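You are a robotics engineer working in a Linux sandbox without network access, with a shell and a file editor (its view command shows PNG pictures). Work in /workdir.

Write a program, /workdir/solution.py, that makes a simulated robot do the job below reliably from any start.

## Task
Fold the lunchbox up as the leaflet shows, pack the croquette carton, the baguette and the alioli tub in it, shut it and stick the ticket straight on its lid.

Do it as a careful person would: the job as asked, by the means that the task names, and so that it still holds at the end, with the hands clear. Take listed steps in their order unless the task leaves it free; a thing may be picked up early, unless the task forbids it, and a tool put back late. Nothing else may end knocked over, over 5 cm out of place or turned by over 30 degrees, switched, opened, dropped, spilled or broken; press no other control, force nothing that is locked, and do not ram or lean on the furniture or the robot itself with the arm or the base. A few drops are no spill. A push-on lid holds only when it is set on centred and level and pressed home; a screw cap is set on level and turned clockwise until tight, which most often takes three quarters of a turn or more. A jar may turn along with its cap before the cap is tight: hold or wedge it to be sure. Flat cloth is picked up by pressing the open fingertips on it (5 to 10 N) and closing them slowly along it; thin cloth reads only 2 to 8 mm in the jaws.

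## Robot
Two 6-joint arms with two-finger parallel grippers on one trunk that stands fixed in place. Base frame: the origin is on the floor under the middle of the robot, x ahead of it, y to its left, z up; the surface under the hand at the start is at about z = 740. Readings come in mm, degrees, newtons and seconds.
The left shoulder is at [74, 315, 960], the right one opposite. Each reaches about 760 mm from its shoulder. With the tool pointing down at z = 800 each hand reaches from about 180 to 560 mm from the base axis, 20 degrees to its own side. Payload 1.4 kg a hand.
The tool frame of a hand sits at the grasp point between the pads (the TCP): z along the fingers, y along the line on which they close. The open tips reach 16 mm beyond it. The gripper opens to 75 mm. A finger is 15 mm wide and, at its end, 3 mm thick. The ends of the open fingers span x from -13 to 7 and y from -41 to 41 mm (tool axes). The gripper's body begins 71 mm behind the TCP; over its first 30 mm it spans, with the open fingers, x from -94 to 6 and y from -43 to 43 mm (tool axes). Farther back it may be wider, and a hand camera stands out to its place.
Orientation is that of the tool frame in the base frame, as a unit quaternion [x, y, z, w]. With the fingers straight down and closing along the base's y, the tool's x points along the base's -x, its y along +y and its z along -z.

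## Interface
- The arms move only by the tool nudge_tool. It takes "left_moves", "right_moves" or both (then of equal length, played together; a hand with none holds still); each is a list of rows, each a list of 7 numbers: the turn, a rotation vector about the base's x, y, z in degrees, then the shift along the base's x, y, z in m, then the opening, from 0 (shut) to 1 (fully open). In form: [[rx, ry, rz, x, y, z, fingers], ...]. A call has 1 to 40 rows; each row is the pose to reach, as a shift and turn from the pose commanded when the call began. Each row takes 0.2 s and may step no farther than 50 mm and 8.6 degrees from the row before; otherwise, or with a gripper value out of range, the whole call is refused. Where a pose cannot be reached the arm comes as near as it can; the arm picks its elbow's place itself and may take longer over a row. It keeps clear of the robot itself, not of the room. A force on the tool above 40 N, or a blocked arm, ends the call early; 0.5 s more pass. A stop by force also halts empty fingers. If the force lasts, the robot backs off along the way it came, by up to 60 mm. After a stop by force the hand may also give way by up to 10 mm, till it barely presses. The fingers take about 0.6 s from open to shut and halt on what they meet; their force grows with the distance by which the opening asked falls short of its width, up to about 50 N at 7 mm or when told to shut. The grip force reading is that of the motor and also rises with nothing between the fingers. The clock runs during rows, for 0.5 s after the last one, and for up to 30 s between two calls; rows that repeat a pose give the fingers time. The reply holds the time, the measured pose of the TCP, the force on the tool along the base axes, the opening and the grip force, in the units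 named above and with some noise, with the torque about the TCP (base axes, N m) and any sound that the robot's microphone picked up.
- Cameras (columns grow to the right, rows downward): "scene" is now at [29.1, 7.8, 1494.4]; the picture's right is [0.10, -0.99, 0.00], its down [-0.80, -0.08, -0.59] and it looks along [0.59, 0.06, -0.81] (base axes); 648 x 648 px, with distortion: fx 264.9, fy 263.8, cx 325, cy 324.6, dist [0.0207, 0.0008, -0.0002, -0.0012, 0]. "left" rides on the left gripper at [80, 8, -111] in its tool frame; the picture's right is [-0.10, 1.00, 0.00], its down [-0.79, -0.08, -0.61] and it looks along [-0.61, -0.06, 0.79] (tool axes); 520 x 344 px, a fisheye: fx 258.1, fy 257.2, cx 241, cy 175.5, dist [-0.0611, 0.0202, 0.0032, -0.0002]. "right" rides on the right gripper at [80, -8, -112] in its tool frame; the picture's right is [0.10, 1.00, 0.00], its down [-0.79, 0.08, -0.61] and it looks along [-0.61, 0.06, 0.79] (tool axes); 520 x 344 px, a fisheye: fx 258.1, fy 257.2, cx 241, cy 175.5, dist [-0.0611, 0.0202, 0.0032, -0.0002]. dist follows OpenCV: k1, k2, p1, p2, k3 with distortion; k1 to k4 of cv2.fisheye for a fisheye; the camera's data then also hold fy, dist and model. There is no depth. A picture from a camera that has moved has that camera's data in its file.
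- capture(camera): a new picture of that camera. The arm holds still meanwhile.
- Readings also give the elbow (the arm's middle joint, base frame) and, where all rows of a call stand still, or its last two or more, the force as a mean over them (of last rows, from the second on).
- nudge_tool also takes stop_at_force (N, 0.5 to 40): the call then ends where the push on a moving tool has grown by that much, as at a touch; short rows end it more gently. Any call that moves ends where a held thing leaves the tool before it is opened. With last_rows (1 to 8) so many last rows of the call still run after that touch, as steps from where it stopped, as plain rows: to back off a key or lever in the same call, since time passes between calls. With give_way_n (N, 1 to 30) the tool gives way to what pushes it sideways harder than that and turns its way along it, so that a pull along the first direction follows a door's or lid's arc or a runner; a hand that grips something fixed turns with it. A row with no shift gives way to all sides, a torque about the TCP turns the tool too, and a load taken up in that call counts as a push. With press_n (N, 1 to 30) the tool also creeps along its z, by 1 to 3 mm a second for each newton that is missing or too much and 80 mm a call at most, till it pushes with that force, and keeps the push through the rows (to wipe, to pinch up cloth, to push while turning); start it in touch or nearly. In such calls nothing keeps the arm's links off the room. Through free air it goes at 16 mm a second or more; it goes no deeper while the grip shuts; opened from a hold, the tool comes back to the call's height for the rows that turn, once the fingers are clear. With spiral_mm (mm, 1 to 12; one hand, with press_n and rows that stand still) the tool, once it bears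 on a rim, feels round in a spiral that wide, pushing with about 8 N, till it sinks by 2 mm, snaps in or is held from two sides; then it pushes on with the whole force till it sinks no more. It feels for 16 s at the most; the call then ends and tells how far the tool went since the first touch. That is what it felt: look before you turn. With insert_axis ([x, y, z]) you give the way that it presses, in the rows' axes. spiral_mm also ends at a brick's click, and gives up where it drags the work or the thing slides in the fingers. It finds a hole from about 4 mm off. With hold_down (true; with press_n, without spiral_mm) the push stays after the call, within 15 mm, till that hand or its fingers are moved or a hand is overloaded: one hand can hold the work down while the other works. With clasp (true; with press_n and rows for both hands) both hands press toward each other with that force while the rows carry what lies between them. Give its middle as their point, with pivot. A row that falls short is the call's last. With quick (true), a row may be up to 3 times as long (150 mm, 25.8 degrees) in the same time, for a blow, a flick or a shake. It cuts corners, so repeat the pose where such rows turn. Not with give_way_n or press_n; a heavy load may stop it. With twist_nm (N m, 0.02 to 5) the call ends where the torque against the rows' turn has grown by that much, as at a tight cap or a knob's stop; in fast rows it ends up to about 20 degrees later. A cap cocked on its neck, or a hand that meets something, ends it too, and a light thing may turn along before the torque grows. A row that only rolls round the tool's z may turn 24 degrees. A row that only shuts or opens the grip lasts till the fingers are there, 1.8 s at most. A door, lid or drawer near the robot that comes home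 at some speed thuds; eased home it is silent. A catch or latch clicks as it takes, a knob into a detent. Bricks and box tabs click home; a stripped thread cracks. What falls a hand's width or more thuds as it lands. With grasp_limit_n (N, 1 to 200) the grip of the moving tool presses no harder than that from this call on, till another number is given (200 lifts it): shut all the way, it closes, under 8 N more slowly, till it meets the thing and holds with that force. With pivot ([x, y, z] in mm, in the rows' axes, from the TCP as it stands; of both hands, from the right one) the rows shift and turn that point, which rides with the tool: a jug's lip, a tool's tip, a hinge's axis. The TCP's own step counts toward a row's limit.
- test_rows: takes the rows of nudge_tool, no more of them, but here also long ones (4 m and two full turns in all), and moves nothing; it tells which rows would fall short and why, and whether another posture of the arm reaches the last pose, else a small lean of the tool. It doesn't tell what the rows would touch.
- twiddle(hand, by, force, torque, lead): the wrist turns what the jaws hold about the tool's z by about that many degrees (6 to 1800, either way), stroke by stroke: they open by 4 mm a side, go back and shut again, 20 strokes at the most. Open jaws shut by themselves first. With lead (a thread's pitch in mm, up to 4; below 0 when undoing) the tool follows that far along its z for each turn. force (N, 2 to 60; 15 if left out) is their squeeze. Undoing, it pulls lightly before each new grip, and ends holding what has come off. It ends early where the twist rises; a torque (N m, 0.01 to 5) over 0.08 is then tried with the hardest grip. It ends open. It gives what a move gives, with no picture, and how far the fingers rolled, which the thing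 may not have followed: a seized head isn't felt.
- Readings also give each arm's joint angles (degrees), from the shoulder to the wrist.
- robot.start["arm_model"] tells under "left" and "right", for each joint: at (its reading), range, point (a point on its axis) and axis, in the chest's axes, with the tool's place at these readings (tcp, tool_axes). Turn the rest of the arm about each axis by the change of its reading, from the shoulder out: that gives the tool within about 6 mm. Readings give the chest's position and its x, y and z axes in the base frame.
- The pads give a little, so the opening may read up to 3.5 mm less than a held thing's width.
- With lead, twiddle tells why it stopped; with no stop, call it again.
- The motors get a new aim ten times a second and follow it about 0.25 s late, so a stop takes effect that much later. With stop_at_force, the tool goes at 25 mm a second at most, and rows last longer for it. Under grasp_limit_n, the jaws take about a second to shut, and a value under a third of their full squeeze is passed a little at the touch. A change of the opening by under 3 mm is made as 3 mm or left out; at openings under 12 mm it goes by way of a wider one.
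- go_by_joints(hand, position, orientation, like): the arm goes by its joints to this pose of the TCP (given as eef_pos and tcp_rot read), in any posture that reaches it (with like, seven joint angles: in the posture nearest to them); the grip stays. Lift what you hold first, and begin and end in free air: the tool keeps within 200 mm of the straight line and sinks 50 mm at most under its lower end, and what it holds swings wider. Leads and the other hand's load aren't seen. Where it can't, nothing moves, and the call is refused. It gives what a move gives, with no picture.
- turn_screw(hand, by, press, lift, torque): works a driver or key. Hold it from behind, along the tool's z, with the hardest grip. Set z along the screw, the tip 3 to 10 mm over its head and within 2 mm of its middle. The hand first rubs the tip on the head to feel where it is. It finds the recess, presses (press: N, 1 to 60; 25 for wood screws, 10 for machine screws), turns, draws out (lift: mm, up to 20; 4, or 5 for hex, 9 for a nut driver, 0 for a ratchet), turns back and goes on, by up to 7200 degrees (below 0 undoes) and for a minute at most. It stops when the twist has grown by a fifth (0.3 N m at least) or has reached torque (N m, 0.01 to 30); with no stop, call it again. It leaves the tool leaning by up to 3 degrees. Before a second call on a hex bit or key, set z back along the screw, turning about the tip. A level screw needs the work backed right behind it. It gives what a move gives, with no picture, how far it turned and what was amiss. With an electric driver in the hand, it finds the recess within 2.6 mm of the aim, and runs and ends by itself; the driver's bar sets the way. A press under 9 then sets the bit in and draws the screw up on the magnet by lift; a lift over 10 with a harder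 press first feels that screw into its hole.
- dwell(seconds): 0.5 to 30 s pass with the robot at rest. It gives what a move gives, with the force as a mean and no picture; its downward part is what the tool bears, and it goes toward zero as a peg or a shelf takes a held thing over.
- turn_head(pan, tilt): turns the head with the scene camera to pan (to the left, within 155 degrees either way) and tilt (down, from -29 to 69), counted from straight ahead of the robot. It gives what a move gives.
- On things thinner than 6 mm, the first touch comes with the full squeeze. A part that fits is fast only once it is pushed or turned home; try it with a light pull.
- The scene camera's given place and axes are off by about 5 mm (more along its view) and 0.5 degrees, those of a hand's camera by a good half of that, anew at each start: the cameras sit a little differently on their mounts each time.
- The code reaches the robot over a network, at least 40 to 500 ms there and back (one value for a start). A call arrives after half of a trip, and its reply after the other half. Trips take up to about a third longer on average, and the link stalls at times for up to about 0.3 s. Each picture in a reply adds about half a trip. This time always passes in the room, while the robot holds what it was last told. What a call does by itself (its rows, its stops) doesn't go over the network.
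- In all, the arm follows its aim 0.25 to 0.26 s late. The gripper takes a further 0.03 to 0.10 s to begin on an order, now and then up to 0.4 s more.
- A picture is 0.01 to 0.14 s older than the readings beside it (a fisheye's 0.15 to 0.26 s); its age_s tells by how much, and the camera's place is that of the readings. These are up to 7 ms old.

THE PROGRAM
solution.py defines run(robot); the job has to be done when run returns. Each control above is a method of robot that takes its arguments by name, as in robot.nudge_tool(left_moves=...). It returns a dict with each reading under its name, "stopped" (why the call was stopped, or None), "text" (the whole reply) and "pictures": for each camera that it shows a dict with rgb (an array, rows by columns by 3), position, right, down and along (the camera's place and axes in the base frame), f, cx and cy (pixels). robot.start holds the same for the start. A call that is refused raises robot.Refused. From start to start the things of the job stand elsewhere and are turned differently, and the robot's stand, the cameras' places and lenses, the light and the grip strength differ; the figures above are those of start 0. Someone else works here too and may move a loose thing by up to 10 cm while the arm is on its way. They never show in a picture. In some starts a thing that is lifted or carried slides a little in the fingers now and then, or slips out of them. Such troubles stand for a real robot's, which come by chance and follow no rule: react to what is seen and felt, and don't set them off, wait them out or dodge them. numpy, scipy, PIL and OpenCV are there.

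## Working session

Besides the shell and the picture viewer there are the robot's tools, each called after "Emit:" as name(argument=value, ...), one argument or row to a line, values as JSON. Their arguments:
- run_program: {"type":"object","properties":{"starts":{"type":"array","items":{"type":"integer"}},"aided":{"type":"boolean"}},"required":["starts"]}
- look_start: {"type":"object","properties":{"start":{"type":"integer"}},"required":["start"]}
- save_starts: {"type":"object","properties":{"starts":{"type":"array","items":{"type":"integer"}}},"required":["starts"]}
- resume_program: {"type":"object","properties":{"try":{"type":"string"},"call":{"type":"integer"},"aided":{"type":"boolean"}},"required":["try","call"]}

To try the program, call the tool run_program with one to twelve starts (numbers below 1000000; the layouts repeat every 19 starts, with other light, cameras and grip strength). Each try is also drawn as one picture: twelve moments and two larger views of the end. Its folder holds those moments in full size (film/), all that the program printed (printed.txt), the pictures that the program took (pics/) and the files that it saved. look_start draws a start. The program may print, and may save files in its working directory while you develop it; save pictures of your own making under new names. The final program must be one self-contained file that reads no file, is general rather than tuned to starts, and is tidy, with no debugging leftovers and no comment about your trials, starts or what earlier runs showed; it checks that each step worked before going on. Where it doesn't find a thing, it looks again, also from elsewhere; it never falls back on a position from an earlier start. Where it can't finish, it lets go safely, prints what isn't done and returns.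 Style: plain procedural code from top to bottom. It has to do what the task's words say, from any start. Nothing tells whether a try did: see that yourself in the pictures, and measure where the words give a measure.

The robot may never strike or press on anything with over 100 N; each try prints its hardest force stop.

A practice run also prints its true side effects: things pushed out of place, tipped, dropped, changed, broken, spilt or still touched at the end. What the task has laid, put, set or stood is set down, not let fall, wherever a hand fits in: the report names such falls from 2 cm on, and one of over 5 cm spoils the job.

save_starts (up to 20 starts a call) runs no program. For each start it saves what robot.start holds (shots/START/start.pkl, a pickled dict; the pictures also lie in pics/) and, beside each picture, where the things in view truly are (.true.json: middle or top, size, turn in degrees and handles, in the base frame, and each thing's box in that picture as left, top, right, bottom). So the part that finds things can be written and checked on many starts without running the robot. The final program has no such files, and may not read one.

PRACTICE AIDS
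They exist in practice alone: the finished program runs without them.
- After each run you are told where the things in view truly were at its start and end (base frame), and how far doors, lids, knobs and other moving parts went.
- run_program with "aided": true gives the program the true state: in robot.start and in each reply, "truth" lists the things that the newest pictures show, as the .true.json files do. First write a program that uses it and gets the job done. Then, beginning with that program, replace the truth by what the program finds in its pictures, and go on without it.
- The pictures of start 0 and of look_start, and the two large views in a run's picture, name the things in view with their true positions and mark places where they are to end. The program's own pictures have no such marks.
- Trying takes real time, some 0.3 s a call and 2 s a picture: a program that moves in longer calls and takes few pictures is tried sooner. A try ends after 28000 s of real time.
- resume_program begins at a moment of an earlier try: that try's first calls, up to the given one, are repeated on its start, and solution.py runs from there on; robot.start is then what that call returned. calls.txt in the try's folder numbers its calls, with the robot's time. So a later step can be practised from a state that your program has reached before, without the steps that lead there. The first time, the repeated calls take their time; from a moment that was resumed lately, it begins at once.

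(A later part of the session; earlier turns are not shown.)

Emit:
run_program(
  starts=[52,53,55,56,39,42,43,44,54,40],
  aided=true,
)

```text
start 52: the program ran to its end; ended at 1271 s after 955 calls; force stops 0; side effects: none; picture: runs/088_start52/film.png
truly, at the start (base frame, mm): lunchbox middle [315.0, -8.0, 741.0], turned -85.0 degrees; croquette carton middle [628.0, 435.0, 756.0], turned 79.0 degrees; lunchbox inside top [319.0, -7.0, 743.0], turned -85.0 degrees; baguette middle [445.0, 270.0, 755.0], turned -60.0 degrees; alioli tub middle [619.0, 202.0, 762.0], turned 127.0 degrees; ticket middle [523.0, -338.0, 815.0], turned -83.0 degrees; lunchbox front wall middle [223.0, -16.0, 741.0], turned to 0.0 degrees (shut 90.0, open 0.0); lunchbox right front ear middle [236.0, -143.0, 741.0], turned to -0.0 degrees (shut 90.0, open 0.0); lunchbox right outer wall middle [328.0, -142.0, 741.0], turned to 0.0 degrees (shut 90.0, open 0.0); lunchbox right wall top middle [331.0, -177.0, 741.0], turned to 0.0 degrees (shut 90.0, open 0.0); lunchbox right inner wall middle [334.0, -211.0, 741.0], turned to 0.0 degrees (shut 90.0, open 0.0); lunchbox back wall middle [408.0, 1.0, 741.0], turned to -0.0 degrees (shut 90.0, open 0.0); lunchbox right back ear middle [418.0, -126.0, 741.0], turned to 0.0 degrees (shut 90.0, open 0.0); lunchbox left front ear middle [212.0, 111.0, 741.0], turned to -0.0 degrees (shut 90.0, open 0.0); lunchbox left outer wall middle [303.0, 127.0, 741.0], turned to 0.0 degrees (shut 90.0, open 0.0); lunchbox left wall top middle [299.0, 161.0, 741.0], turned to 0.0 degrees (shut 90.0, open 0.0)
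truly, at the end (base frame, mm): ticket middle [406.0, -25.0, 804.0], turned -88.0 degrees; label feeder middle [566.0, -333.0, 777.0], turned -83.0 degrees; lunchbox right wall top middle [405.0, -104.0, 804.0], turned to 92.7 degrees (shut 90.0, open 0.0); lunchbox left wall top middle [404.0, 96.0, 804.0], turned to 93.7 degrees (shut 90.0, open 0.0); lunchbox right outer wall middle [405.0, -108.0, 773.0], turned to 89.6 degrees (shut 90.0, open 0.0); lunchbox right inner wall middle [405.0, -100.0, 773.0], turned to 86.7 degrees (shut 90.0, open 0.0); lunchbox right lid wing middle [405.0, -96.0, 779.0], turned to 89.0 degrees (shut 90.0, open 0.0); lunchbox left outer wall middle [404.0, 99.0, 773.0], turned to 89.6 degrees (shut 90.0, open 0.0); lunchbox left inner wall middle [404.0, 92.0, 773.0], turned to 85.6 degrees (shut 90.0, open 0.0); lunchbox left lid wing middle [404.0, 88.0, 779.0], turned to 89.0 degrees (shut 90.0, open 0.0)
truly, parts that move: lunchbox front wall turns from 90 (shut) to 0 (open) degrees: 0 at the start, 0 to 131.3 on the way, 89.2 at the end; lunchbox right front ear turns from 90 (shut) to 0 (open) degrees: -0 at the start, -0 to 172 on the way, 89.5 at the end; lunchbox right outer wall turns from 90 (shut) to 0 (open) degrees: 0 at the start, 0 to 90.4 on the way, 89.6 at the end; lunchbox right wall top turns from 90 (shut) to 0 (open) degrees: 0 at the start, 0 to 99.5 on the way, 92.7 at the end; lunchbox right inner wall turns from 90 (shut) to 0 (open) degrees: 0 at the start, 0 to 97.9 on the way, 86.7 at the end; lunchbox back wall turns from 90 (shut) to 0 (open) degrees: -0 at the start, -0 to 91.2 on the way, 91.2 at the end; lunchbox right back ear turns from 90 (shut) to 0 (open) degrees: 0 at the start, 0 to 172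 on the way, 89.5 at the end; lunchbox left front ear turns from 90 (shut) to 0 (open) degrees: -0 at the start, -0 to 159.2 on the way, 89.5 at the end
#597 pack the croquette carton: the croquette carton has moved

start 53: the program ran to its end; ended at 1352 s after 987 calls; force stops 1, the hardest at 40 N; side effects: none; picture: runs/088_start53/film.png
truly, at the start (base frame, mm): lunchbox middle [376.0, -50.0, 741.0], turned -106.0 degrees; croquette carton middle [646.0, 148.0, 756.0], turned -68.0 degrees; lunchbox inside top [380.0, -52.0, 743.0], turned -106.0 degrees; baguette middle [417.0, 315.0, 755.0], turned 68.0 degrees; alioli tub middle [589.0, 343.0, 762.0], turned 121.0 degrees; ticket middle [568.0, -440.0, 815.0], turned -108.0 degrees; lunchbox left front ear middle [324.0, 98.0, 741.0], turned to -0.0 degrees (shut 90.0, open 0.0); lunchbox right front ear middle [252.0, -147.0, 741.0], turned to -0.0 degrees (shut 90.0, open 0.0); lunchbox front wall middle [287.0, -24.0, 741.0], turned to 0.0 degrees (shut 90.0, open 0.0); lunchbox left wall top middle [424.0, 112.0, 741.0], turned to 0.0 degrees (shut 90.0, open 0.0); lunchbox left outer wall middle [414.0, 79.0, 741.0], turned to 0.0 degrees (shut 90.0, open 0.0); lunchbox left inner wall middle [434.0, 145.0, 741.0], turned to 0.0 degrees (shut 90.0, open 0.0); lunchbox right outer wall middle [338.0, -180.0, 741.0], turned to 0.0 degrees (shut 90.0, open 0.0); lunchbox right wall top middle [328.0, -213.0, 741.0], turned to 0.0 degrees (shut 90.0, open 0.0); lunchbox right inner wall middle [318.0, -246.0, 741.0], turned to 0.0 degrees (shut 90.0, open 0.0); lunchbox left back ear middle [500.0, 46.0, 741.0], turned to 0.0 degrees (shut 90.0, open 0.0)
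truly, at the end (base frame, mm): lunchbox middle [397.0, -8.0, 741.0], turned -90.0 degrees; croquette carton middle [689.0, 196.0, 756.0], turned -68.0 degrees; lunchbox inside top [401.0, -8.0, 743.0], turned -90.0 degrees; baguette middle [429.0, -23.0, 758.0], turned -88.0 degrees; alioli tub middle [538.0, 335.0, 764.0], turned -69.0 degrees; ticket middle [568.0, -440.0, 815.0], turned -108.0 degrees; lunchbox left lid wing middle [461.0, 107.0, 865.0], turned to 0.0 degrees (shut 90.0, open 0.0); lunchbox right lid wing middle [461.0, -124.0, 865.0], turned to 0.0 degrees (shut 90.0, open 0.0); lunchbox right wall top middle [397.0, -108.0, 804.0], turned to 92.8 degrees (shut 90.0, open 0.0); lunchbox left wall top middle [397.0, 92.0, 804.0], turned to 93.7 degrees (shut 90.0, open 0.0); lunchbox right outer wall middle [397.0, -112.0, 773.0], turned to 89.6 degrees (shut 90.0, open 0.0); lunchbox left outer wall middle [397.0, 95.0, 773.0], turned to 89.6 degrees (shut 90.0, open 0.0); lunchbox right inner wall middle [397.0, -105.0, 773.0], turned to 86.6 degrees (shut 90.0, open 0.0); lunchbox left inner wall middle [397.0, 88.0, 773.0], turned to 85.7 degrees (shut 90.0, open 0.0); label feeder middle [609.0, -453.0, 777.0], turned -108.0 degrees
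truly, parts that move: lunchbox left front ear turns from 90 (shut) to 0 (open) degrees: -0 at the start, -0 to 172 on the way, 89.5 at the end; lunchbox right front ear turns from 90 (shut) to 0 (open) degrees: -0 at the start, -0 to 172 on the way, 89.5 at the end; lunchbox front wall turns from 90 (shut) to 0 (open) degrees: 0 at the start, 0 to 125.3 on the way, 89.3 at the end; lunchbox left wall top turns from 90 (shut) to 0 (open) degrees: 0 at the start, 0 to 98.7 on the way, 93.7 at the end; lunchbox left outer wall turns from 90 (shut) to 0 (open) degrees: 0 at the start, 0 to 90.4 on the way, 89.6 at the end; lunchbox left inner wall turns from 90 (shut) to 0 (open) degrees: 0 at the start, 0 to 109.7 on the way, 85.7 at the end; lunchbox right outer wall turns from 90 (shut) to 0 (open) degrees: 0 at the start, 0 to 90.4 on the way, 89.6 at the end; lunchbox right wall top turns from 90 (shut) to 0 (open) degrees: 0 at the start, 0 to 99.8 on the way, 92.8 at the end
#108 make room: the croquette carton has moved
#750 pack the croquette carton: the croquette carton is out of reach
#916 pack the croquette carton: the croquette carton is out of reach
#949 pack the croquette carton: the alioli tub was not found
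#980 pack the croquette carton: the alioli tub was not found
#980 Not done: pack the croquette carton, pack the alioli tub, fold the lid's flaps, crease the lid, shut the lid, stick the ticket on, press the lid home

start 55: the program ran to its end; ended at 861 s after 651 calls; force stops 4, the hardest at 59 N; side effects: none; picture: runs/088_start55/film.png
truly, at the start (base frame, mm): lunchbox middle [341.0, 74.0, 741.0], turned -118.0 degrees; croquette carton middle [577.0, 290.0, 756.0], turned 157.0 degrees; lunchbox inside top [344.0, 72.0, 743.0], turned -118.0 degrees; baguette middle [318.0, 436.0, 755.0], turned 63.0 degrees; alioli tub middle [279.0, 295.0, 762.0], turned 89.0 degrees; ticket middle [442.0, -407.0, 815.0], turned -53.0 degrees; lunchbox right outer wall middle [277.0, -45.0, 741.0], turned to 0.0 degrees (shut 90.0, open 0.0); lunchbox right wall top middle [260.0, -75.0, 741.0], turned to 0.0 degrees (shut 90.0, open 0.0); lunchbox right front ear middle [200.0, 5.0, 741.0], turned to -0.0 degrees (shut 90.0, open 0.0); lunchbox right inner wall middle [244.0, -106.0, 741.0], turned to 0.0 degrees (shut 90.0, open 0.0); lunchbox right back ear middle [361.0, -81.0, 741.0], turned to 0.0 degrees (shut 90.0, open 0.0); lunchbox left front ear middle [320.0, 230.0, 741.0], turned to -0.0 degrees (shut 90.0, open 0.0); lunchbox front wall middle [259.0, 118.0, 741.0], turned to 0.0 degrees (shut 90.0, open 0.0); lunchbox back wall middle [423.0, 30.0, 741.0], turned to -0.0 degrees (shut 90.0, open 0.0); lunchbox left outer wall middle [404.0, 193.0, 741.0], turned to 0.0 degrees (shut 90.0, open 0.0); lunchbox left wall top middle [421.0, 224.0, 741.0], turned to 0.0 degrees (shut 90.0, open 0.0)
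truly, at the end (base frame, mm): lunchbox middle [378.0, 6.0, 743.0], turned -55.0 degrees; croquette carton middle [577.0, 290.0, 756.0], turned 157.0 degrees; lunchbox inside top [382.0, 9.0, 744.0], turned -55.0 degrees; baguette middle [318.0, 436.0, 755.0], turned 63.0 degrees; alioli tub middle [474.0, 379.0, 762.0], turned 1.0 degrees; ticket middle [442.0, -407.0, 815.0], turned -53.0 degrees; label feeder middle [477.0, -381.0, 777.0], turned -53.0 degrees; lunchbox left lid wing middle [450.0, 196.0, 808.0], turned to 0.0 degrees (shut 90.0, open 0.0); lunchbox left inner wall middle [262.0, 174.0, 742.0], turned to 1.0 degrees (shut 90.0, open 0.0); lunchbox left wall top middle [281.0, 146.0, 742.0], turned to 0.9 degrees (shut 90.0, open 0.0); lunchbox left back ear middle [381.0, 129.0, 783.0], turned to 89.8 degrees (shut 90.0, open 0.0); lunchbox right front ear middle [389.0, -142.0, 768.0], turned to 0.1 degrees (shut 90.0, open 0.0); lunchbox left outer wall middle [301.0, 117.0, 743.0], turned to -2.4 degrees (shut 90.0, open 0.0); lunchbox left front ear middle [243.0, 67.0, 770.0], turned to 1.0 degrees (shut 90.0, open 0.0); lunchbox right inner wall middle [495.0, -161.0, 742.0], turned to -0.1 degrees (shut 90.0, open 0.0)
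truly, parts that move: lunchbox right outer wall turns from 90 (shut) to 0 (open) degrees: 0 at the start, -0.3 to 1.3 on the way, 0.6 at the end; lunchbox right wall top turns from 90 (shut) to 0 (open) degrees: 0 at the start, 0 to 0.1 on the way, 0.1 at the end; lunchbox right front ear turns from 90 (shut) to 0 (open) degrees: -0 at the start, -0 to 0.1 on the way, 0.1 at the end; lunchbox right inner wall turns from 90 (shut) to 0 (open) degrees: 0 at the start, -0.1 to 0 on the way, -0.1 at the end; lunchbox right back ear turns from 90 (shut) to 0 (open) degrees: 0 at the start, 0 to 172 on the way, 91.2 at the end; lunchbox left front ear turns from 90 (shut) to 0 (open) degrees: -0 at the start, -0 to 1 on the way, 1 at the end; lunchbox front wall turns from 90 (shut) to 0 (open) degrees: 0 at the start, 0 to 130 on the way, 60.8 at the end; lunchbox back wall turns from 90 (shut) to 0 (open) degrees: -0 at the start, -0 to 89.5 on the way, 31.9 at the end
#157 fold the left back ear: the lunchbox would not slide into place
#521 fold the right front ear: the lunchbox is not where and as it should be
#548 fold the right front ear: the lunchbox is not where and as it should be
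#575 fold the right front ear: the lunchbox is not where and as it should be
#644 fold the right front ear: the lunchbox would not slide into place
#644 Not done: fold the right front ear, fold the left front ear, crease the left side, crease the right side, close the right side, close the left side, pack the baguette, pack the croquette carton, pack the alioli tub, fold the lid's flaps, crease the lid, shut the lid, stick the ticket on, press the lid home

start 56: the program ran to its end; ended at 1283 s after 965 calls; force stops 0; side effects: none; picture: runs/088_start56/film.png
truly, at the start (base frame, mm): lunchbox middle [356.0, -50.0, 741.0], turned -95.0 degrees; croquette carton middle [543.0, 220.0, 756.0], turned -140.0 degrees; lunchbox inside top [360.0, -51.0, 743.0], turned -95.0 degrees; baguette middle [365.0, 292.0, 755.0], turned 95.0 degrees; alioli tub middle [737.0, 324.0, 762.0], turned 120.0 degrees; ticket middle [438.0, -430.0, 815.0], turned -116.0 degrees; lunchbox front wall middle [264.0, -43.0, 741.0], turned to 0.0 degrees (shut 90.0, open 0.0); lunchbox right front ear middle [254.0, -170.0, 741.0], turned to -0.0 degrees (shut 90.0, open 0.0); lunchbox right outer wall middle [345.0, -185.0, 741.0], turned to 0.0 degrees (shut 90.0, open 0.0); lunchbox right wall top middle [342.0, -220.0, 741.0], turned to 0.0 degrees (shut 90.0, open 0.0); lunchbox right inner wall middle [339.0, -254.0, 741.0], turned to 0.0 degrees (shut 90.0, open 0.0); lunchbox left front ear middle [276.0, 84.0, 741.0], turned to -0.0 degrees (shut 90.0, open 0.0); lunchbox right back ear middle [437.0, -185.0, 741.0], turned to 0.0 degrees (shut 90.0, open 0.0); lunchbox back wall middle [449.0, -58.0, 741.0], turned to -0.0 degrees (shut 90.0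, open 0.0); lunchbox left outer wall middle [368.0, 84.0, 741.0], turned to 0.0 degrees (shut 90.0, open 0.0); lunchbox left wall top middle [371.0, 119.0, 741.0], turned to 0.0 degrees (shut 90.0, open 0.0)
truly, at the end (base frame, mm): ticket middle [395.0, -21.0, 804.0], turned -87.0 degrees; label feeder middle [477.0, -448.0, 777.0], turned -116.0 degrees; lunchbox left wall top middle [391.0, 102.0, 804.0], turned to 92.8 degrees (shut 90.0, open 0.0); lunchbox right wall top middle [396.0, -98.0, 804.0], turned to 93.1 degrees (shut 90.0, open 0.0); lunchbox left outer wall middle [391.0, 105.0, 773.0], turned to 89.6 degrees (shut 90.0, open 0.0); lunchbox right outer wall middle [396.0, -102.0, 773.0], turned to 89.6 degrees (shut 90.0, open 0.0); lunchbox left inner wall middle [391.0, 98.0, 773.0], turned to 86.5 degrees (shut 90.0, open 0.0); lunchbox left lid wing middle [392.0, 94.0, 779.0], turned to 89.0 degrees (shut 90.0, open 0.0); lunchbox right inner wall middle [396.0, -95.0, 773.0], turned to 86.3 degrees (shut 90.0, open 0.0); lunchbox right lid wing middle [396.0, -91.0, 779.0], turned to 89.0 degrees (shut 90.0, open 0.0)
truly, parts that move: lunchbox front wall turns from 90 (shut) to 0 (open) degrees: 0 at the start, 0 to 130 on the way, 89.2 at the end; lunchbox right front ear turns from 90 (shut) to 0 (open) degrees: -0 at the start, -0 to 172 on the way, 89.5 at the end; lunchbox right outer wall turns from 90 (shut) to 0 (open) degrees: 0 at the start, 0 to 90.4 on the way, 89.6 at the end; lunchbox right wall top turns from 90 (shut) to 0 (open) degrees: 0 at the start, 0 to 98.7 on the way, 93.1 at the end; lunchbox right inner wall turns from 90 (shut) to 0 (open) degrees: 0 at the start, 0 to 104 on the way, 86.3 at the end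; lunchbox left front ear turns from 90 (shut) to 0 (open) degrees: -0 at the start, -0 to 172 on the way, 89.5 at the end; lunchbox right back ear turns from 90 (shut) to 0 (open) degrees: 0 at the start, 0 to 172 on the way, 89.5 at the end; lunchbox back wall turns from 90 (shut) to 0 (open) degrees: -0 at the start, -0 to 91.2 on the way, 91.2 at the end

start 39: the program ran to its end; ended at 611 s after 418 calls; force stops 0; side effects: none; picture: runs/088_start39/film.png
truly, at the start (base frame, mm): lunchbox middle [303.0, 20.0, 741.0], turned -99.0 degrees; croquette carton middle [639.0, 238.0, 756.0], turned -94.0 degrees; lunchbox inside top [307.0, 20.0, 743.0], turned -99.0 degrees; baguette middle [487.0, 228.0, 755.0], turned -50.0 degrees; alioli tub middle [265.0, 286.0, 762.0], turned 88.0 degrees; ticket middle [371.0, -409.0, 815.0], turned -100.0 degrees; lunchbox left inner wall middle [334.0, 222.0, 741.0], turned to 0.0 degrees (shut 90.0, open 0.0); lunchbox left wall top middle [329.0, 188.0, 741.0], turned to 0.0 degrees (shut 90.0, open 0.0); lunchbox right outer wall middle [282.0, -113.0, 741.0], turned to 0.0 degrees (shut 90.0, open 0.0); lunchbox left outer wall middle [323.0, 154.0, 741.0], turned to 0.0 degrees (shut 90.0, open 0.0); lunchbox right wall top middle [277.0, -147.0, 741.0], turned to 0.0 degrees (shut 90.0, open 0.0); lunchbox right back ear middle [374.0, -119.0, 741.0], turned to 0.0 degrees (shut 90.0, open 0.0); lunchbox right inner wall middle [272.0, -181.0, 741.0], turned to 0.0 degrees (shut 90.0, open 0.0); lunchbox left back ear middle [413.0, 132.0, 741.0], turned to 0.0 degrees (shut 90.0, open 0.0); lunchbox left front ear middle [232.0, 160.0, 741.0], turned to -0.0 degrees (shut 90.0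, open 0.0); lunchbox right front ear middle [193.0, -91.0, 741.0], turned to -0.0 degrees (shut 90.0, open 0.0)
truly, at the end (base frame, mm): lunchbox middle [375.0, 24.0, 742.0], turned -97.0 degrees; croquette carton middle [639.0, 238.0, 756.0], turned -94.0 degrees; lunchbox inside top [379.0, 24.0, 743.0], turned -97.0 degrees; baguette middle [496.0, 399.0, 755.0], turned 0.0 degrees; alioli tub middle [378.0, 322.0, 762.0], turned 3.0 degrees; ticket middle [371.0, -409.0, 815.0], turned -100.0 degrees; label feeder middle [414.0, -417.0, 777.0], turned -100.0 degrees; lunchbox left front ear middle [315.0, 160.0, 767.0], turned to 0.1 degrees (shut 90.0, open 0.0); lunchbox left inner wall middle [401.0, 227.0, 742.0], turned to -0.0 degrees (shut 90.0, open 0.0); lunchbox right inner wall middle [350.0, -178.0, 742.0], turned to -0.0 degrees (shut 90.0, open 0.0); lunchbox left wall top middle [397.0, 193.0, 742.0], turned to -0.0 degrees (shut 90.0, open 0.0); lunchbox right wall top middle [354.0, -144.0, 742.0], turned to -0.0 degrees (shut 90.0, open 0.0); lunchbox left outer wall middle [392.0, 158.0, 742.0], turned to 0.0 degrees (shut 90.0, open 0.0); lunchbox right front ear middle [283.0, -93.0, 767.0], turned to 0.2 degrees (shut 90.0, open 0.0); lunchbox right outer wall middle [359.0, -110.0, 742.0], turned to 0.0 degrees (shut 90.0, open 0.0); lunchbox left back ear middle [460.0, 117.0, 781.0], turned to 84.7 degrees (shut 90.0, open 0.0)
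truly, parts that move: lunchbox left inner wall turns from 90 (shut) to 0 (open) degrees: 0 at the start, 0 to 0 on the way, -0 at the end; lunchbox left wall top turns from 90 (shut) to 0 (open) degrees: 0 at the start, 0 to 0 on the way, -0 at the end; lunchbox right outer wall turns from 90 (shut) to 0 (open) degrees: 0 at the start, 0 to 0 on the way, 0 at the end; lunchbox left outer wall turns from 90 (shut) to 0 (open) degrees: 0 at the start, 0 to 0.3 on the way, 0 at the end; lunchbox right wall top turns from 90 (shut) to 0 (open) degrees: 0 at the start, 0 to 0 on the way, -0 at the end; lunchbox right back ear turns from 90 (shut) to 0 (open) degrees: 0 at the start, 0 to 172 on the way, 90.2 at the end; lunchbox right inner wall turns from 90 (shut) to 0 (open) degrees: 0 at the start, 0 to 0 on the way, -0 at the end; lunchbox left back ear turns from 90 (shut) to 0 (open) degrees: 0 at the start, 0 to 172 on the way, 84.7 at the end
#323 fold the right front ear: it did not take
#353 fold the right front ear: it did not take
#381 fold the right front ear: it did not take
#411 fold the right front ear: it did not take
#411 Not done: fold the right front ear, fold the left front ear, crease the left side, crease the right side, close the right side, close the left side, pack the baguette, pack the croquette carton, pack the alioli tub, fold the lid's flaps, crease the lid, shut the lid, stick the ticket on, press the lid home

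start 42: the program ran to its end; ended at 1197 s after 895 calls; force stops 0; side effects: none; picture: runs/088_start42/film.png
truly, at the start (base frame, mm): lunchbox middle [444.0, -32.0, 741.0], turned -69.0 degrees; croquette carton middle [621.0, 348.0, 756.0], turned -4.0 degrees; lunchbox inside top [447.0, -30.0, 743.0], turned -69.0 degrees; baguette middle [476.0, 380.0, 755.0], turned -166.0 degrees; alioli tub middle [664.0, 527.0, 762.0], turned -119.0 degrees; ticket middle [428.0, -394.0, 815.0], turned -93.0 degrees; lunchbox front wall middle [357.0, -65.0, 741.0], turned to 0.0 degrees (shut 90.0, open 0.0); lunchbox right front ear middle [403.0, -183.0, 741.0], turned to -0.0 degrees (shut 90.0, open 0.0); lunchbox left front ear middle [313.0, 55.0, 741.0], turned to -0.0 degrees (shut 90.0, open 0.0); lunchbox right outer wall middle [492.0, -158.0, 741.0], turned to 0.0 degrees (shut 90.0, open 0.0); lunchbox left outer wall middle [396.0, 95.0, 741.0], turned to 0.0 degrees (shut 90.0, open 0.0); lunchbox right wall top middle [504.0, -190.0, 741.0], turned to 0.0 degrees (shut 90.0, open 0.0); lunchbox left wall top middle [383.0, 127.0, 741.0], turned to 0.0 degrees (shut 90.0, open 0.0); lunchbox back wall middle [531.0, 2.0, 741.0], turned to -0.0 degrees (shut 90.0, open 0.0); lunchbox right inner wall middle [516.0, -222.0, 741.0], turned to 0.0 degrees (shut 90.0, open 0.0); lunchbox right back ear middle [575.0, -118.0, 741.0], turned to 0.0 degrees (shut 90.0, open 0.0)
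truly, at the end (base frame, mm): ticket middle [389.0, -23.0, 804.0], turned -88.0 degrees; label feeder middle [471.0, -396.0, 777.0], turned -93.0 degrees; lunchbox right wall top middle [391.0, -101.0, 804.0], turned to 92.9 degrees (shut 90.0, open 0.0); lunchbox right outer wall middle [391.0, -104.0, 773.0], turned to 89.6 degrees (shut 90.0, open 0.0); lunchbox left wall top middle [386.0, 99.0, 804.0], turned to 93.6 degrees (shut 90.0, open 0.0); lunchbox right inner wall middle [391.0, -97.0, 773.0], turned to 86.4 degrees (shut 90.0, open 0.0); lunchbox right lid wing middle [391.0, -93.0, 779.0], turned to 89.0 degrees (shut 90.0, open 0.0); lunchbox left outer wall middle [386.0, 103.0, 773.0], turned to 89.6 degrees (shut 90.0, open 0.0); lunchbox left inner wall middle [386.0, 95.0, 773.0], turned to 85.7 degrees (shut 90.0, open 0.0); lunchbox left lid wing middle [387.0, 92.0, 779.0], turned to 89.0 degrees (shut 90.0, open 0.0)
truly, parts that move: lunchbox front wall turns from 90 (shut) to 0 (open) degrees: 0 at the start, 0 to 131.1 on the way, 89.2 at the end; lunchbox right front ear turns from 90 (shut) to 0 (open) degrees: -0 at the start, -0 to 172 on the way, 89.5 at the end; lunchbox left front ear turns from 90 (shut) to 0 (open) degrees: -0 at the start, -0 to 172 on the way, 89.5 at the end; lunchbox right outer wall turns from 90 (shut) to 0 (open) degrees: 0 at the start, 0 to 90.4 on the way, 89.6 at the end; lunchbox left outer wall turns from 90 (shut) to 0 (open) degrees: 0 at the start, 0 to 90.4 on the way, 89.6 at the end; lunchbox right wall top turns from 90 (shut) to 0 (open) degrees: 0 at the start, 0 to 98.4 on the way, 92.9 at the end; lunchbox left wall top turns from 90 (shut) to 0 (open) degrees: 0 at the start, -0.1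 to 99.3 on the way, 93.6 at the end; lunchbox back wall turns from 90 (shut) to 0 (open) degrees: -0 at the start, -0 to 91.2 on the way, 91.2 at the end

start 43: the program ran to its end; ended at 731 s after 526 calls; force stops 0; side effects: none; picture: runs/088_start43/film.png
truly, at the start (base frame, mm): lunchbox middle [352.0, 15.0, 741.0], turned -94.0 degrees; croquette carton middle [649.0, 224.0, 756.0], turned -86.0 degrees; lunchbox inside top [356.0, 14.0, 743.0], turned -94.0 degrees; baguette middle [661.0, 353.0, 755.0], turned 151.0 degrees; alioli tub middle [465.0, 390.0, 762.0], turned 42.0 degrees; ticket middle [598.0, -298.0, 815.0], turned -98.0 degrees; lunchbox right outer wall middle [343.0, -120.0, 741.0], turned to 0.0 degrees (shut 90.0, open 0.0); lunchbox right wall top middle [341.0, -155.0, 741.0], turned to 0.0 degrees (shut 90.0, open 0.0); lunchbox right front ear middle [252.0, -107.0, 741.0], turned to -0.0 degrees (shut 90.0, open 0.0); lunchbox right inner wall middle [339.0, -189.0, 741.0], turned to 0.0 degrees (shut 90.0, open 0.0); lunchbox right back ear middle [435.0, -119.0, 741.0], turned to 0.0 degrees (shut 90.0, open 0.0); lunchbox front wall middle [260.0, 21.0, 741.0], turned to 0.0 degrees (shut 90.0, open 0.0); lunchbox left inner wall middle [365.0, 218.0, 741.0], turned to 0.0 degrees (shut 90.0, open 0.0); lunchbox back wall middle [445.0, 8.0, 741.0], turned to -0.0 degrees (shut 90.0, open 0.0); lunchbox left wall top middle [363.0, 184.0, 741.0], turned to 0.0 degrees (shut 90.0, open 0.0); lunchbox left front ear middle [269.0, 148.0, 741.0], turned to -0.0 degrees (shut 90.0, open 0.0)
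truly, at the end (base frame, mm): lunchbox middle [396.0, -10.0, 741.0], turned -89.0 degrees; croquette carton middle [649.0, 224.0, 756.0], turned -86.0 degrees; lunchbox inside top [400.0, -10.0, 743.0], turned -89.0 degrees; baguette middle [665.0, 354.0, 755.0], turned 148.0 degrees; alioli tub middle [465.0, 390.0, 762.0], turned 42.0 degrees; ticket middle [598.0, -298.0, 815.0], turned -98.0 degrees; lunchbox left lid wing middle [457.0, 106.0, 865.0], turned to 0.0 degrees (shut 90.0, open 0.0); lunchbox right lid wing middle [461.0, -124.0, 865.0], turned to 0.0 degrees (shut 90.0, open 0.0); lunchbox right wall top middle [398.0, -110.0, 804.0], turned to 93.0 degrees (shut 90.0, open 0.0); lunchbox left wall top middle [394.0, 90.0, 804.0], turned to 92.5 degrees (shut 90.0, open 0.0); lunchbox right outer wall middle [398.0, -114.0, 773.0], turned to 89.6 degrees (shut 90.0, open 0.0); lunchbox left outer wall middle [394.0, 93.0, 773.0], turned to 89.6 degrees (shut 90.0, open 0.0); lunchbox right inner wall middle [398.0, -107.0, 773.0], turned to 86.3 degrees (shut 90.0, open 0.0); lunchbox left inner wall middle [394.0, 86.0, 773.0], turned to 86.8 degrees (shut 90.0, open 0.0)
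truly, parts that move: lunchbox right outer wall turns from 90 (shut) to 0 (open) degrees: 0 at the start, 0 to 90.4 on the way, 89.6 at the end; lunchbox right wall top turns from 90 (shut) to 0 (open) degrees: 0 at the start, 0 to 99.6 on the way, 93 at the end; lunchbox right front ear turns from 90 (shut) to 0 (open) degrees: -0 at the start, -0 to 172 on the way, 89.5 at the end; lunchbox right inner wall turns from 90 (shut) to 0 (open) degrees: 0 at the start, 0 to 100.6 on the way, 86.3 at the end; lunchbox right back ear turns from 90 (shut) to 0 (open) degrees: 0 at the start, 0 to 172 on the way, 89.6 at the end; lunchbox front wall turns from 90 (shut) to 0 (open) degrees: 0 at the start, 0 to 132.3 on the way, 90.2 at the end; lunchbox left inner wall turns from 90 (shut) to 0 (open) degrees: 0 at the start, 0 to 110 on the way, 86.8 at the end; lunchbox back wall turns from 90 (shut) to 0 (open) degrees: -0 at the start, -0 to 89.5 on the way, 89.3 at the end
#502 pack the baguette: the fingers missed the baguette
#508 pack the baguette: a place is out of reach
#513 pack the baguette: a place is out of reach
#518 pack the baguette: a place is out of reach
#518 Not done: pack the baguette, pack the croquette carton, pack the alioli tub, fold the lid's flaps, crease the lid, shut the lid, stick the ticket on, press the lid home

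start 44: the program ran to its end; ended at 1776 s after 1112 calls; force stops 0; side effects: none; picture: runs/088_start44/film.png
truly, at the start (base frame, mm): lunchbox middle [313.0, -139.0, 741.0], turned -78.0 degrees; croquette carton middle [693.0, 183.0, 756.0], turned -104.0 degrees; lunchbox inside top [317.0, -138.0, 743.0], turned -78.0 degrees; baguette middle [461.0, 197.0, 755.0], turned -85.0 degrees; alioli tub middle [425.0, 331.0, 762.0], turned 35.0 degrees; ticket middle [395.0, -450.0, 815.0], turned -113.0 degrees; lunchbox front wall middle [222.0, -158.0, 741.0], turned to 0.0 degrees (shut 90.0, open 0.0); lunchbox back wall middle [404.0, -120.0, 741.0], turned to -0.0 degrees (shut 90.0, open 0.0); lunchbox right outer wall middle [341.0, -271.0, 741.0], turned to 0.0 degrees (shut 90.0, open 0.0); lunchbox left outer wall middle [286.0, -7.0, 741.0], turned to 0.0 degrees (shut 90.0, open 0.0); lunchbox right front ear middle [249.0, -282.0, 741.0], turned to -0.0 degrees (shut 90.0, open 0.0); lunchbox left front ear middle [198.0, -33.0, 741.0], turned to -0.0 degrees (shut 90.0, open 0.0); lunchbox left inner wall middle [272.0, 61.0, 741.0], turned to 0.0 degrees (shut 90.0, open 0.0); lunchbox right back ear middle [429.0, -245.0, 741.0], turned to 0.0 degrees (shut 90.0, open 0.0); lunchbox left back ear middle [377.0, 4.0, 741.0], turned to 0.0 degrees (shut 90.0, open 0.0); lunchbox right wall top middle [348.0, -305.0, 741.0], turned to 0.0 degrees (shut 90.0, open 0.0)
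truly, at the end (base frame, mm): lunchbox middle [396.0, -1.0, 741.0], turned -89.0 degrees; croquette carton middle [496.0, 224.0, 756.0], turned -104.0 degrees; lunchbox inside top [400.0, -1.0, 743.0], turned -89.0 degrees; baguette middle [434.0, -16.0, 758.0], turned -87.0 degrees; alioli tub middle [377.0, 241.0, 762.0], turned -173.0 degrees; ticket middle [395.0, -450.0, 815.0], turned -113.0 degrees; label feeder middle [435.0, -467.0, 777.0], turned -113.0 degrees; lunchbox left lid wing middle [457.0, 115.0, 865.0], turned to 0.0 degrees (shut 90.0, open 0.0); lunchbox right lid wing middle [461.0, -116.0, 865.0], turned to 0.0 degrees (shut 90.0, open 0.0); lunchbox left wall top middle [394.0, 99.0, 804.0], turned to 93.7 degrees (shut 90.0, open 0.0); lunchbox right wall top middle [398.0, -102.0, 804.0], turned to 93.1 degrees (shut 90.0, open 0.0); lunchbox left outer wall middle [394.0, 102.0, 773.0], turned to 89.6 degrees (shut 90.0, open 0.0); lunchbox right outer wall middle [398.0, -105.0, 773.0], turned to 89.6 degrees (shut 90.0, open 0.0); lunchbox left inner wall middle [394.0, 95.0, 773.0], turned to 85.6 degrees (shut 90.0, open 0.0); lunchbox right inner wall middle [398.0, -98.0, 773.0], turned to 86.2 degrees (shut 90.0, open 0.0); lunchbox right back ear middle [432.0, -101.0, 772.0], turned to 89.5 degrees (shut 90.0, open 0.0)
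truly, parts that move: lunchbox front wall turns from 90 (shut) to 0 (open) degrees: 0 at the start, 0 to 113.1 on the way, 89.3 at the end; lunchbox back wall turns from 90 (shut) to 0 (open) degrees: -0 at the start, -0 to 90.2 on the way, 89.3 at the end; lunchbox right outer wall turns from 90 (shut) to 0 (open) degrees: 0 at the start, 0 to 90.4 on the way, 89.6 at the end; lunchbox left outer wall turns from 90 (shut) to 0 (open) degrees: 0 at the start, 0 to 90.4 on the way, 89.6 at the end; lunchbox right front ear turns from 90 (shut) to 0 (open) degrees: -0 at the start, -0 to 172 on the way, 89.5 at the end; lunchbox left front ear turns from 90 (shut) to 0 (open) degrees: -0 at the start, -0 to 172 on the way, 89.5 at the end; lunchbox left inner wall turns from 90 (shut) to 0 (open) degrees: 0 at the start, 0 to 110.6 on the way, 85.6 at the end; lunchbox right back ear turns from 90 (shut) to 0 (open) degrees: 0 at the start, 0 to 172 on the way, 89.5 at the end
#667 pack the croquette carton: the croquette carton is out of reach
#810 pack the croquette carton: the croquette carton is out of reach
#958 pack the croquette carton: the croquette carton is out of reach
#1105 pack the croquette carton: the croquette carton is out of reach
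#1105 Not done: pack the croquette carton, pack the alioli tub, fold the lid's flaps, crease the lid, shut the lid, stick the ticket on, press the lid home

start 54: the program ran to its end; ended at 1364 s after 906 calls; force stops 0; side effects: none; picture: runs/088_start54/film.png
truly, at the start (base frame, mm): lunchbox middle [255.0, -33.0, 741.0], turned -77.0 degrees; croquette carton middle [397.0, 320.0, 756.0], turned -55.0 degrees; lunchbox inside top [259.0, -32.0, 743.0], turned -77.0 degrees; baguette middle [432.0, 203.0, 755.0], turned -6.0 degrees; alioli tub middle [546.0, 368.0, 762.0], turned 117.0 degrees; ticket middle [374.0, -455.0, 815.0], turned -85.0 degrees; lunchbox right back ear middle [373.0, -136.0, 741.0], turned to 0.0 degrees (shut 90.0, open 0.0); lunchbox left lid wing middle [409.0, 122.0, 741.0], turned to 0.0 degrees (shut 90.0, open 0.0); lunchbox left back ear middle [315.0, 112.0, 741.0], turned to 0.0 degrees (shut 90.0, open 0.0); lunchbox back wall middle [346.0, -12.0, 741.0], turned to -0.0 degrees (shut 90.0, open 0.0); lunchbox right outer wall middle [286.0, -165.0, 741.0], turned to 0.0 degrees (shut 90.0, open 0.0); lunchbox right wall top middle [294.0, -199.0, 741.0], turned to 0.0 degrees (shut 90.0, open 0.0); lunchbox right lid wing middle [462.0, -103.0, 741.0], turned to 0.0 degrees (shut 90.0, open 0.0); lunchbox right inner wall middle [302.0, -232.0, 741.0], turned to 0.0 degrees (shut 90.0, open 0.0); lunchbox left wall top middle [216.0, 132.0, 741.0], turned to 0.0 degrees (shut 90.0, open 0.0); lunchbox lid middle [434.0, 9.0, 741.0], turned to -0.0 degrees (shut 90.0, open 0.0)
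truly, at the end (base frame, mm): ticket middle [395.0, -21.0, 804.0], turned -86.0 degrees; label feeder middle [417.0, -451.0, 777.0], turned -85.0 degrees; lunchbox left wall top middle [392.0, 101.0, 805.0], turned to 89.9 degrees (shut 90.0, open 0.0); lunchbox right wall top middle [396.0, -99.0, 804.0], turned to 93.4 degrees (shut 90.0, open 0.0); lunchbox left outer wall middle [392.0, 104.0, 773.0], turned to 89.6 degrees (shut 90.0, open 0.0); lunchbox right outer wall middle [396.0, -103.0, 773.0], turned to 89.6 degrees (shut 90.0, open 0.0); lunchbox left inner wall middle [392.0, 97.0, 774.0], turned to 89.5 degrees (shut 90.0, open 0.0); lunchbox right inner wall middle [396.0, -95.0, 773.0], turned to 85.9 degrees (shut 90.0, open 0.0); lunchbox left lid wing middle [392.0, 93.0, 779.0], turned to 89.1 degrees (shut 90.0, open 0.0); lunchbox right lid wing middle [396.0, -91.0, 779.0], turned to 89.0 degrees (shut 90.0, open 0.0)
truly, parts that move: lunchbox right back ear turns from 90 (shut) to 0 (open) degrees: 0 at the start, 0 to 172 on the way, 89.6 at the end; lunchbox left lid wing turns from 90 (shut) to 0 (open) degrees: 0 at the start, -2 to 156.8 on the way, 89.1 at the end; lunchbox left back ear turns from 90 (shut) to 0 (open) degrees: 0 at the start, 0 to 172 on the way, 89.6 at the end; lunchbox back wall turns from 90 (shut) to 0 (open) degrees: -0 at the start, -0 to 91.2 on the way, 91.2 at the end; lunchbox right outer wall turns from 90 (shut) to 0 (open) degrees: 0 at the start, 0 to 90.4 on the way, 89.6 at the end; lunchbox right wall top turns from 90 (shut) to 0 (open) degrees: 0 at the start, 0 to 98.3 on the way, 93.4 at the end; lunchbox right lid wing turns from 90 (shut) to 0 (open) degrees: 0 at the start, 0 to 155.4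 on the way, 89 at the end; lunchbox right inner wall turns from 90 (shut) to 0 (open) degrees: 0 at the start, 0 to 108.7 on the way, 85.9 at the end

start 40: the program ran to its end; ended at 1482 s after 971 calls; force stops 0; side effects: none; picture: runs/088_start40/film.png
truly, at the start (base frame, mm): lunchbox middle [408.0, 12.0, 741.0], turned -111.0 degrees; croquette carton middle [725.0, 191.0, 756.0], turned 180.0 degrees; lunchbox inside top [412.0, 11.0, 743.0], turned -111.0 degrees; baguette middle [525.0, 315.0, 755.0], turned -71.0 degrees; alioli tub middle [739.0, 339.0, 762.0], turned -168.0 degrees; ticket middle [731.0, -395.0, 815.0], turned -125.0 degrees; lunchbox right front ear middle [277.0, -74.0, 741.0], turned to -0.0 degrees (shut 90.0, open 0.0); lunchbox right outer wall middle [360.0, -114.0, 741.0], turned to 0.0 degrees (shut 90.0, open 0.0); lunchbox right wall top middle [348.0, -147.0, 741.0], turned to 0.0 degrees (shut 90.0, open 0.0); lunchbox right inner wall middle [336.0, -179.0, 741.0], turned to 0.0 degrees (shut 90.0, open 0.0); lunchbox right back ear middle [449.0, -140.0, 741.0], turned to 0.0 degrees (shut 90.0, open 0.0); lunchbox front wall middle [322.0, 45.0, 741.0], turned to 0.0 degrees (shut 90.0, open 0.0); lunchbox back wall middle [495.0, -21.0, 741.0], turned to -0.0 degrees (shut 90.0, open 0.0); lunchbox right lid wing middle [540.0, -162.0, 741.0], turned to 0.0 degrees (shut 90.0, open 0.0); lunchbox left front ear middle [368.0, 164.0, 741.0], turned to -0.0 degrees (shut 90.0, open 0.0); lunchbox lid middle [581.0, -53.0, 741.0], turned to -0.0 degrees (shut 90.0, open 0.0)
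truly, at the end (base frame, mm): ticket middle [413.0, -23.0, 804.0], turned -86.0 degrees; lunchbox left wall top middle [398.0, 97.0, 804.0], turned to 92.8 degrees (shut 90.0, open 0.0); lunchbox right wall top middle [409.0, -103.0, 805.0], turned to 89.4 degrees (shut 90.0, open 0.0); lunchbox left outer wall middle [398.0, 100.0, 773.0], turned to 89.6 degrees (shut 90.0, open 0.0); lunchbox right outer wall middle [410.0, -107.0, 773.0], turned to 89.6 degrees (shut 90.0, open 0.0); lunchbox left inner wall middle [398.0, 93.0, 773.0], turned to 86.5 degrees (shut 90.0, open 0.0); lunchbox left lid wing middle [399.0, 89.0, 779.0], turned to 89.0 degrees (shut 90.0, open 0.0); lunchbox right inner wall middle [409.0, -100.0, 774.0], turned to 89.9 degrees (shut 90.0, open 0.0)
truly, parts that move: lunchbox right front ear turns from 90 (shut) to 0 (open) degrees: -0 at the start, -0 to 172 on the way, 89.5 at the end; lunchbox right outer wall turns from 90 (shut) to 0 (open) degrees: 0 at the start, 0 to 90.4 on the way, 89.6 at the end; lunchbox right wall top turns from 90 (shut) to 0 (open) degrees: 0 at the start, 0 to 99.2 on the way, 89.4 at the end; lunchbox right inner wall turns from 90 (shut) to 0 (open) degrees: 0 at the start, 0 to 109.9 on the way, 89.9 at the end; lunchbox right back ear turns from 90 (shut) to 0 (open) degrees: 0 at the start, 0 to 172 on the way, 89.5 at the end; lunchbox front wall turns from 90 (shut) to 0 (open) degrees: 0 at the start, 0 to 125.5 on the way, 89.3 at the end; lunchbox back wall turns from 90 (shut) to 0 (open) degrees: -0 at the start, -0 to 91.2 on the way, 91.1 at the end; lunchbox right lid wing turns from 90 (shut) to 0 (open) degrees: 0 at the start, 0 to 160.8 on the way, 89.1 at the end
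#90 make room: the baguette slipped out of the fingers
```

```bash
cd /workdir; for n in 52 53 55 56 39 42 43 44 54 40; do cp runs/088_start$n/data.pkl data/r/088_$n.pkl; done; python3 tmp/lg.py '088_start39' 7,8 28 | cut -c1-130
```

```text
## 088_start39
===== 7 crease the front wall #222
pinched #231 l [-91,86,-1]e[-2,2,-3] r0F[-1,0,20] g 65.5 | [0,1,0]
tipped #232 l [-89,85,6]e[0,0,-3] r1F[-3,1,20] g 65.0 | [0,1,0] front12
tipped #233 l [-86,85,13]e[1,0,-4] r1F[-3,0,20] g 64.5 | [0,1,0] front26
look e20 #239 [413,-2,1] moved [8,2,0] q0.84 | ERR [1,-1,0] back34 front8
pinched #247 l [-90,85,0]e[-2,1,-3] r0F[-2,1,21] g 67.9 | [-2,1,0] back.
tipped #248 l [-88,85,7]e[1,0,-3] r1F[-2,0,20] g 67.3 | [-1,1,0] front18
tipped #249 l [-81,84,12]e[5,0,-6] r1F[-2,1,18] g 52.0 | [0,1,0] back35 front10
tipped #250 l [-67,84,9]e[9,-1,-12] r2F[-2,1,17] g 24.7 |
look e21 #256 [415,-1,0] moved [2,1,-1] q0.86 | ERR [1,-1,0]
pinched #264 l [-90,85,0]e[-1,1,-3] r0F[-2,0,22] g 67.6 | [-2,0,0] back.
tipped #265 l [-88,85,6]e[0,0,-3] r1F[-2,1,19] g 67.1 | [-2,0,0] front21
tipped #266 l [-85,85,14]e[1,0,-4] r1F[-3,1,19] g 64.2 | [-2,1,0] back35 front36
tipped #267 l [-79,85,19]e[2,0,-5] r1F[-1,0,18] g 58.8 | [1,0,0] front48
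look e22 #273 [418,-1,0] moved [3,0,0] q0.86 | ERR [1,0,0] front22
pinched #279 l [-88,85,0]e[-2,1,-3] r0F[-2,0,21] g 65.3 | [-1,0,0] back.
tipped #280 l [-85,84,6]e[0,0,-3] r1F[-2,0,20] g 64.2 | [-1,0,0] back34 front34
tipped #281 l [-82,84,13]e[0,-1,-4] r1F[-3,1,19] g 55.1 | [1,0,0] front52
tipped #282 l [-74,84,17]e[2,-1,-5] r1F[-2,0,18] g 47.8 | [1,0,0] front76
over #284 l [-58,83,7]e[0,-2,-2] r1F[-3,0,19] g 16.1 | [1,0,0] front116
look e23 #291 [420,-1,0] moved [2,0,0] q0.86 | ERR [0,0,0] front61
===== 8 fold the right front ear #291
look e24 #296 [421,-1,0] moved [1,0,0] q0.90 | ERR [1,0,0]
slid #300 l [10,66,2]e[0,1,-1] r0F[3,2,8] g 0.0 r [11,-65,3]e[2,-1,0] r1F[4,0,9] g 0.0 | [12,-1,0] front58
look e25 #305 [384,-1,0] moved [12,-1,0] q0.91 | ERR [0,0,0]
look e26 #311 [384,-1,0] q0.93 | ERR [0,-1,0]
anchored #312 l [17,58,1]e[-3,3,-3] r1F[1,-1,16] g 9.9 | [0,1,0]
swept #318 r [-87,-106,43]e[-28,-29,-2] r8F[-4,-8,2] g 44.2 | [-2,2,-1] front51
clamped #319 r [-68,-78,47]e[-8,-6,2] r2F[2,0,0] g 6.2 | [-2,2,-1] front88
look e27 #323 [380,1,-3] moved [-4,2,-3] q0.84 | ERR [0,0,0] front60
!! fold the right front ear: it did not take
guess #336 0.095865086 0.9011142061281338 | LBE85 front. back.
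survey e28 #336 [381,6,-3] moved [0,4,0] q0.90 | ERR [0,0,0] back32 front59
look e29 #341 [381,5,-3] q0.92 | ERR [0,0,0]
anchored #342 l [16,59,1]e[-4,4,-3] r1F[2,0,16] g 8.8 |
swept #348 r [-87,-108,42]e[-28,-31,-3] r8F[-3,-8,3] g 44.2 | [-1,1,0] front50
clamped #349 r [-69,-75,46]e[-9,-4,1] r2F[1,2,1] g 10.1 | [-1,1,0] front84
look e30 #353 [380,6,-4] moved [-2,1,-1] q0.85 | ERR [0,0,0] front59
!! fold the right front ear: it did not take
guess #366 0.09806287 0.907563025210084 | [1,0,0] back. front.
survey e31 #366 [380,11,-4] moved [1,5,0] q0.91 | ERR [-1,0,0] back32 front60
look e32 #371 [381,11,-4] moved [1,0,0] q0.92 | ERR [0,0,0]
anchored #372 l [17,58,2]e[-3,3,-3] r1F[1,0,16] g 10.1 |
swept #376 r [-85,-108,42]e[-26,-32,-3] r8F[-3,-9,2] g 44.2 | [-1,1,0] front49
clamped #377 r [-94,-106,47]e[-34,-34,2] r10F[-1,-2,2] g 10.1 | [0,2,0] front55
look e33 #381 [379,14,-6] moved [-2,3,-2] q0.84 | ERR [0,0,0] front59
!! fold the right front ear: it did not take
guess #394 0.09848207 0.915041782729805 | back. front.
survey e34 #394 [379,19,-6] moved [0,5,0] q0.92 | ERR [0,0,0] back32 front60
```

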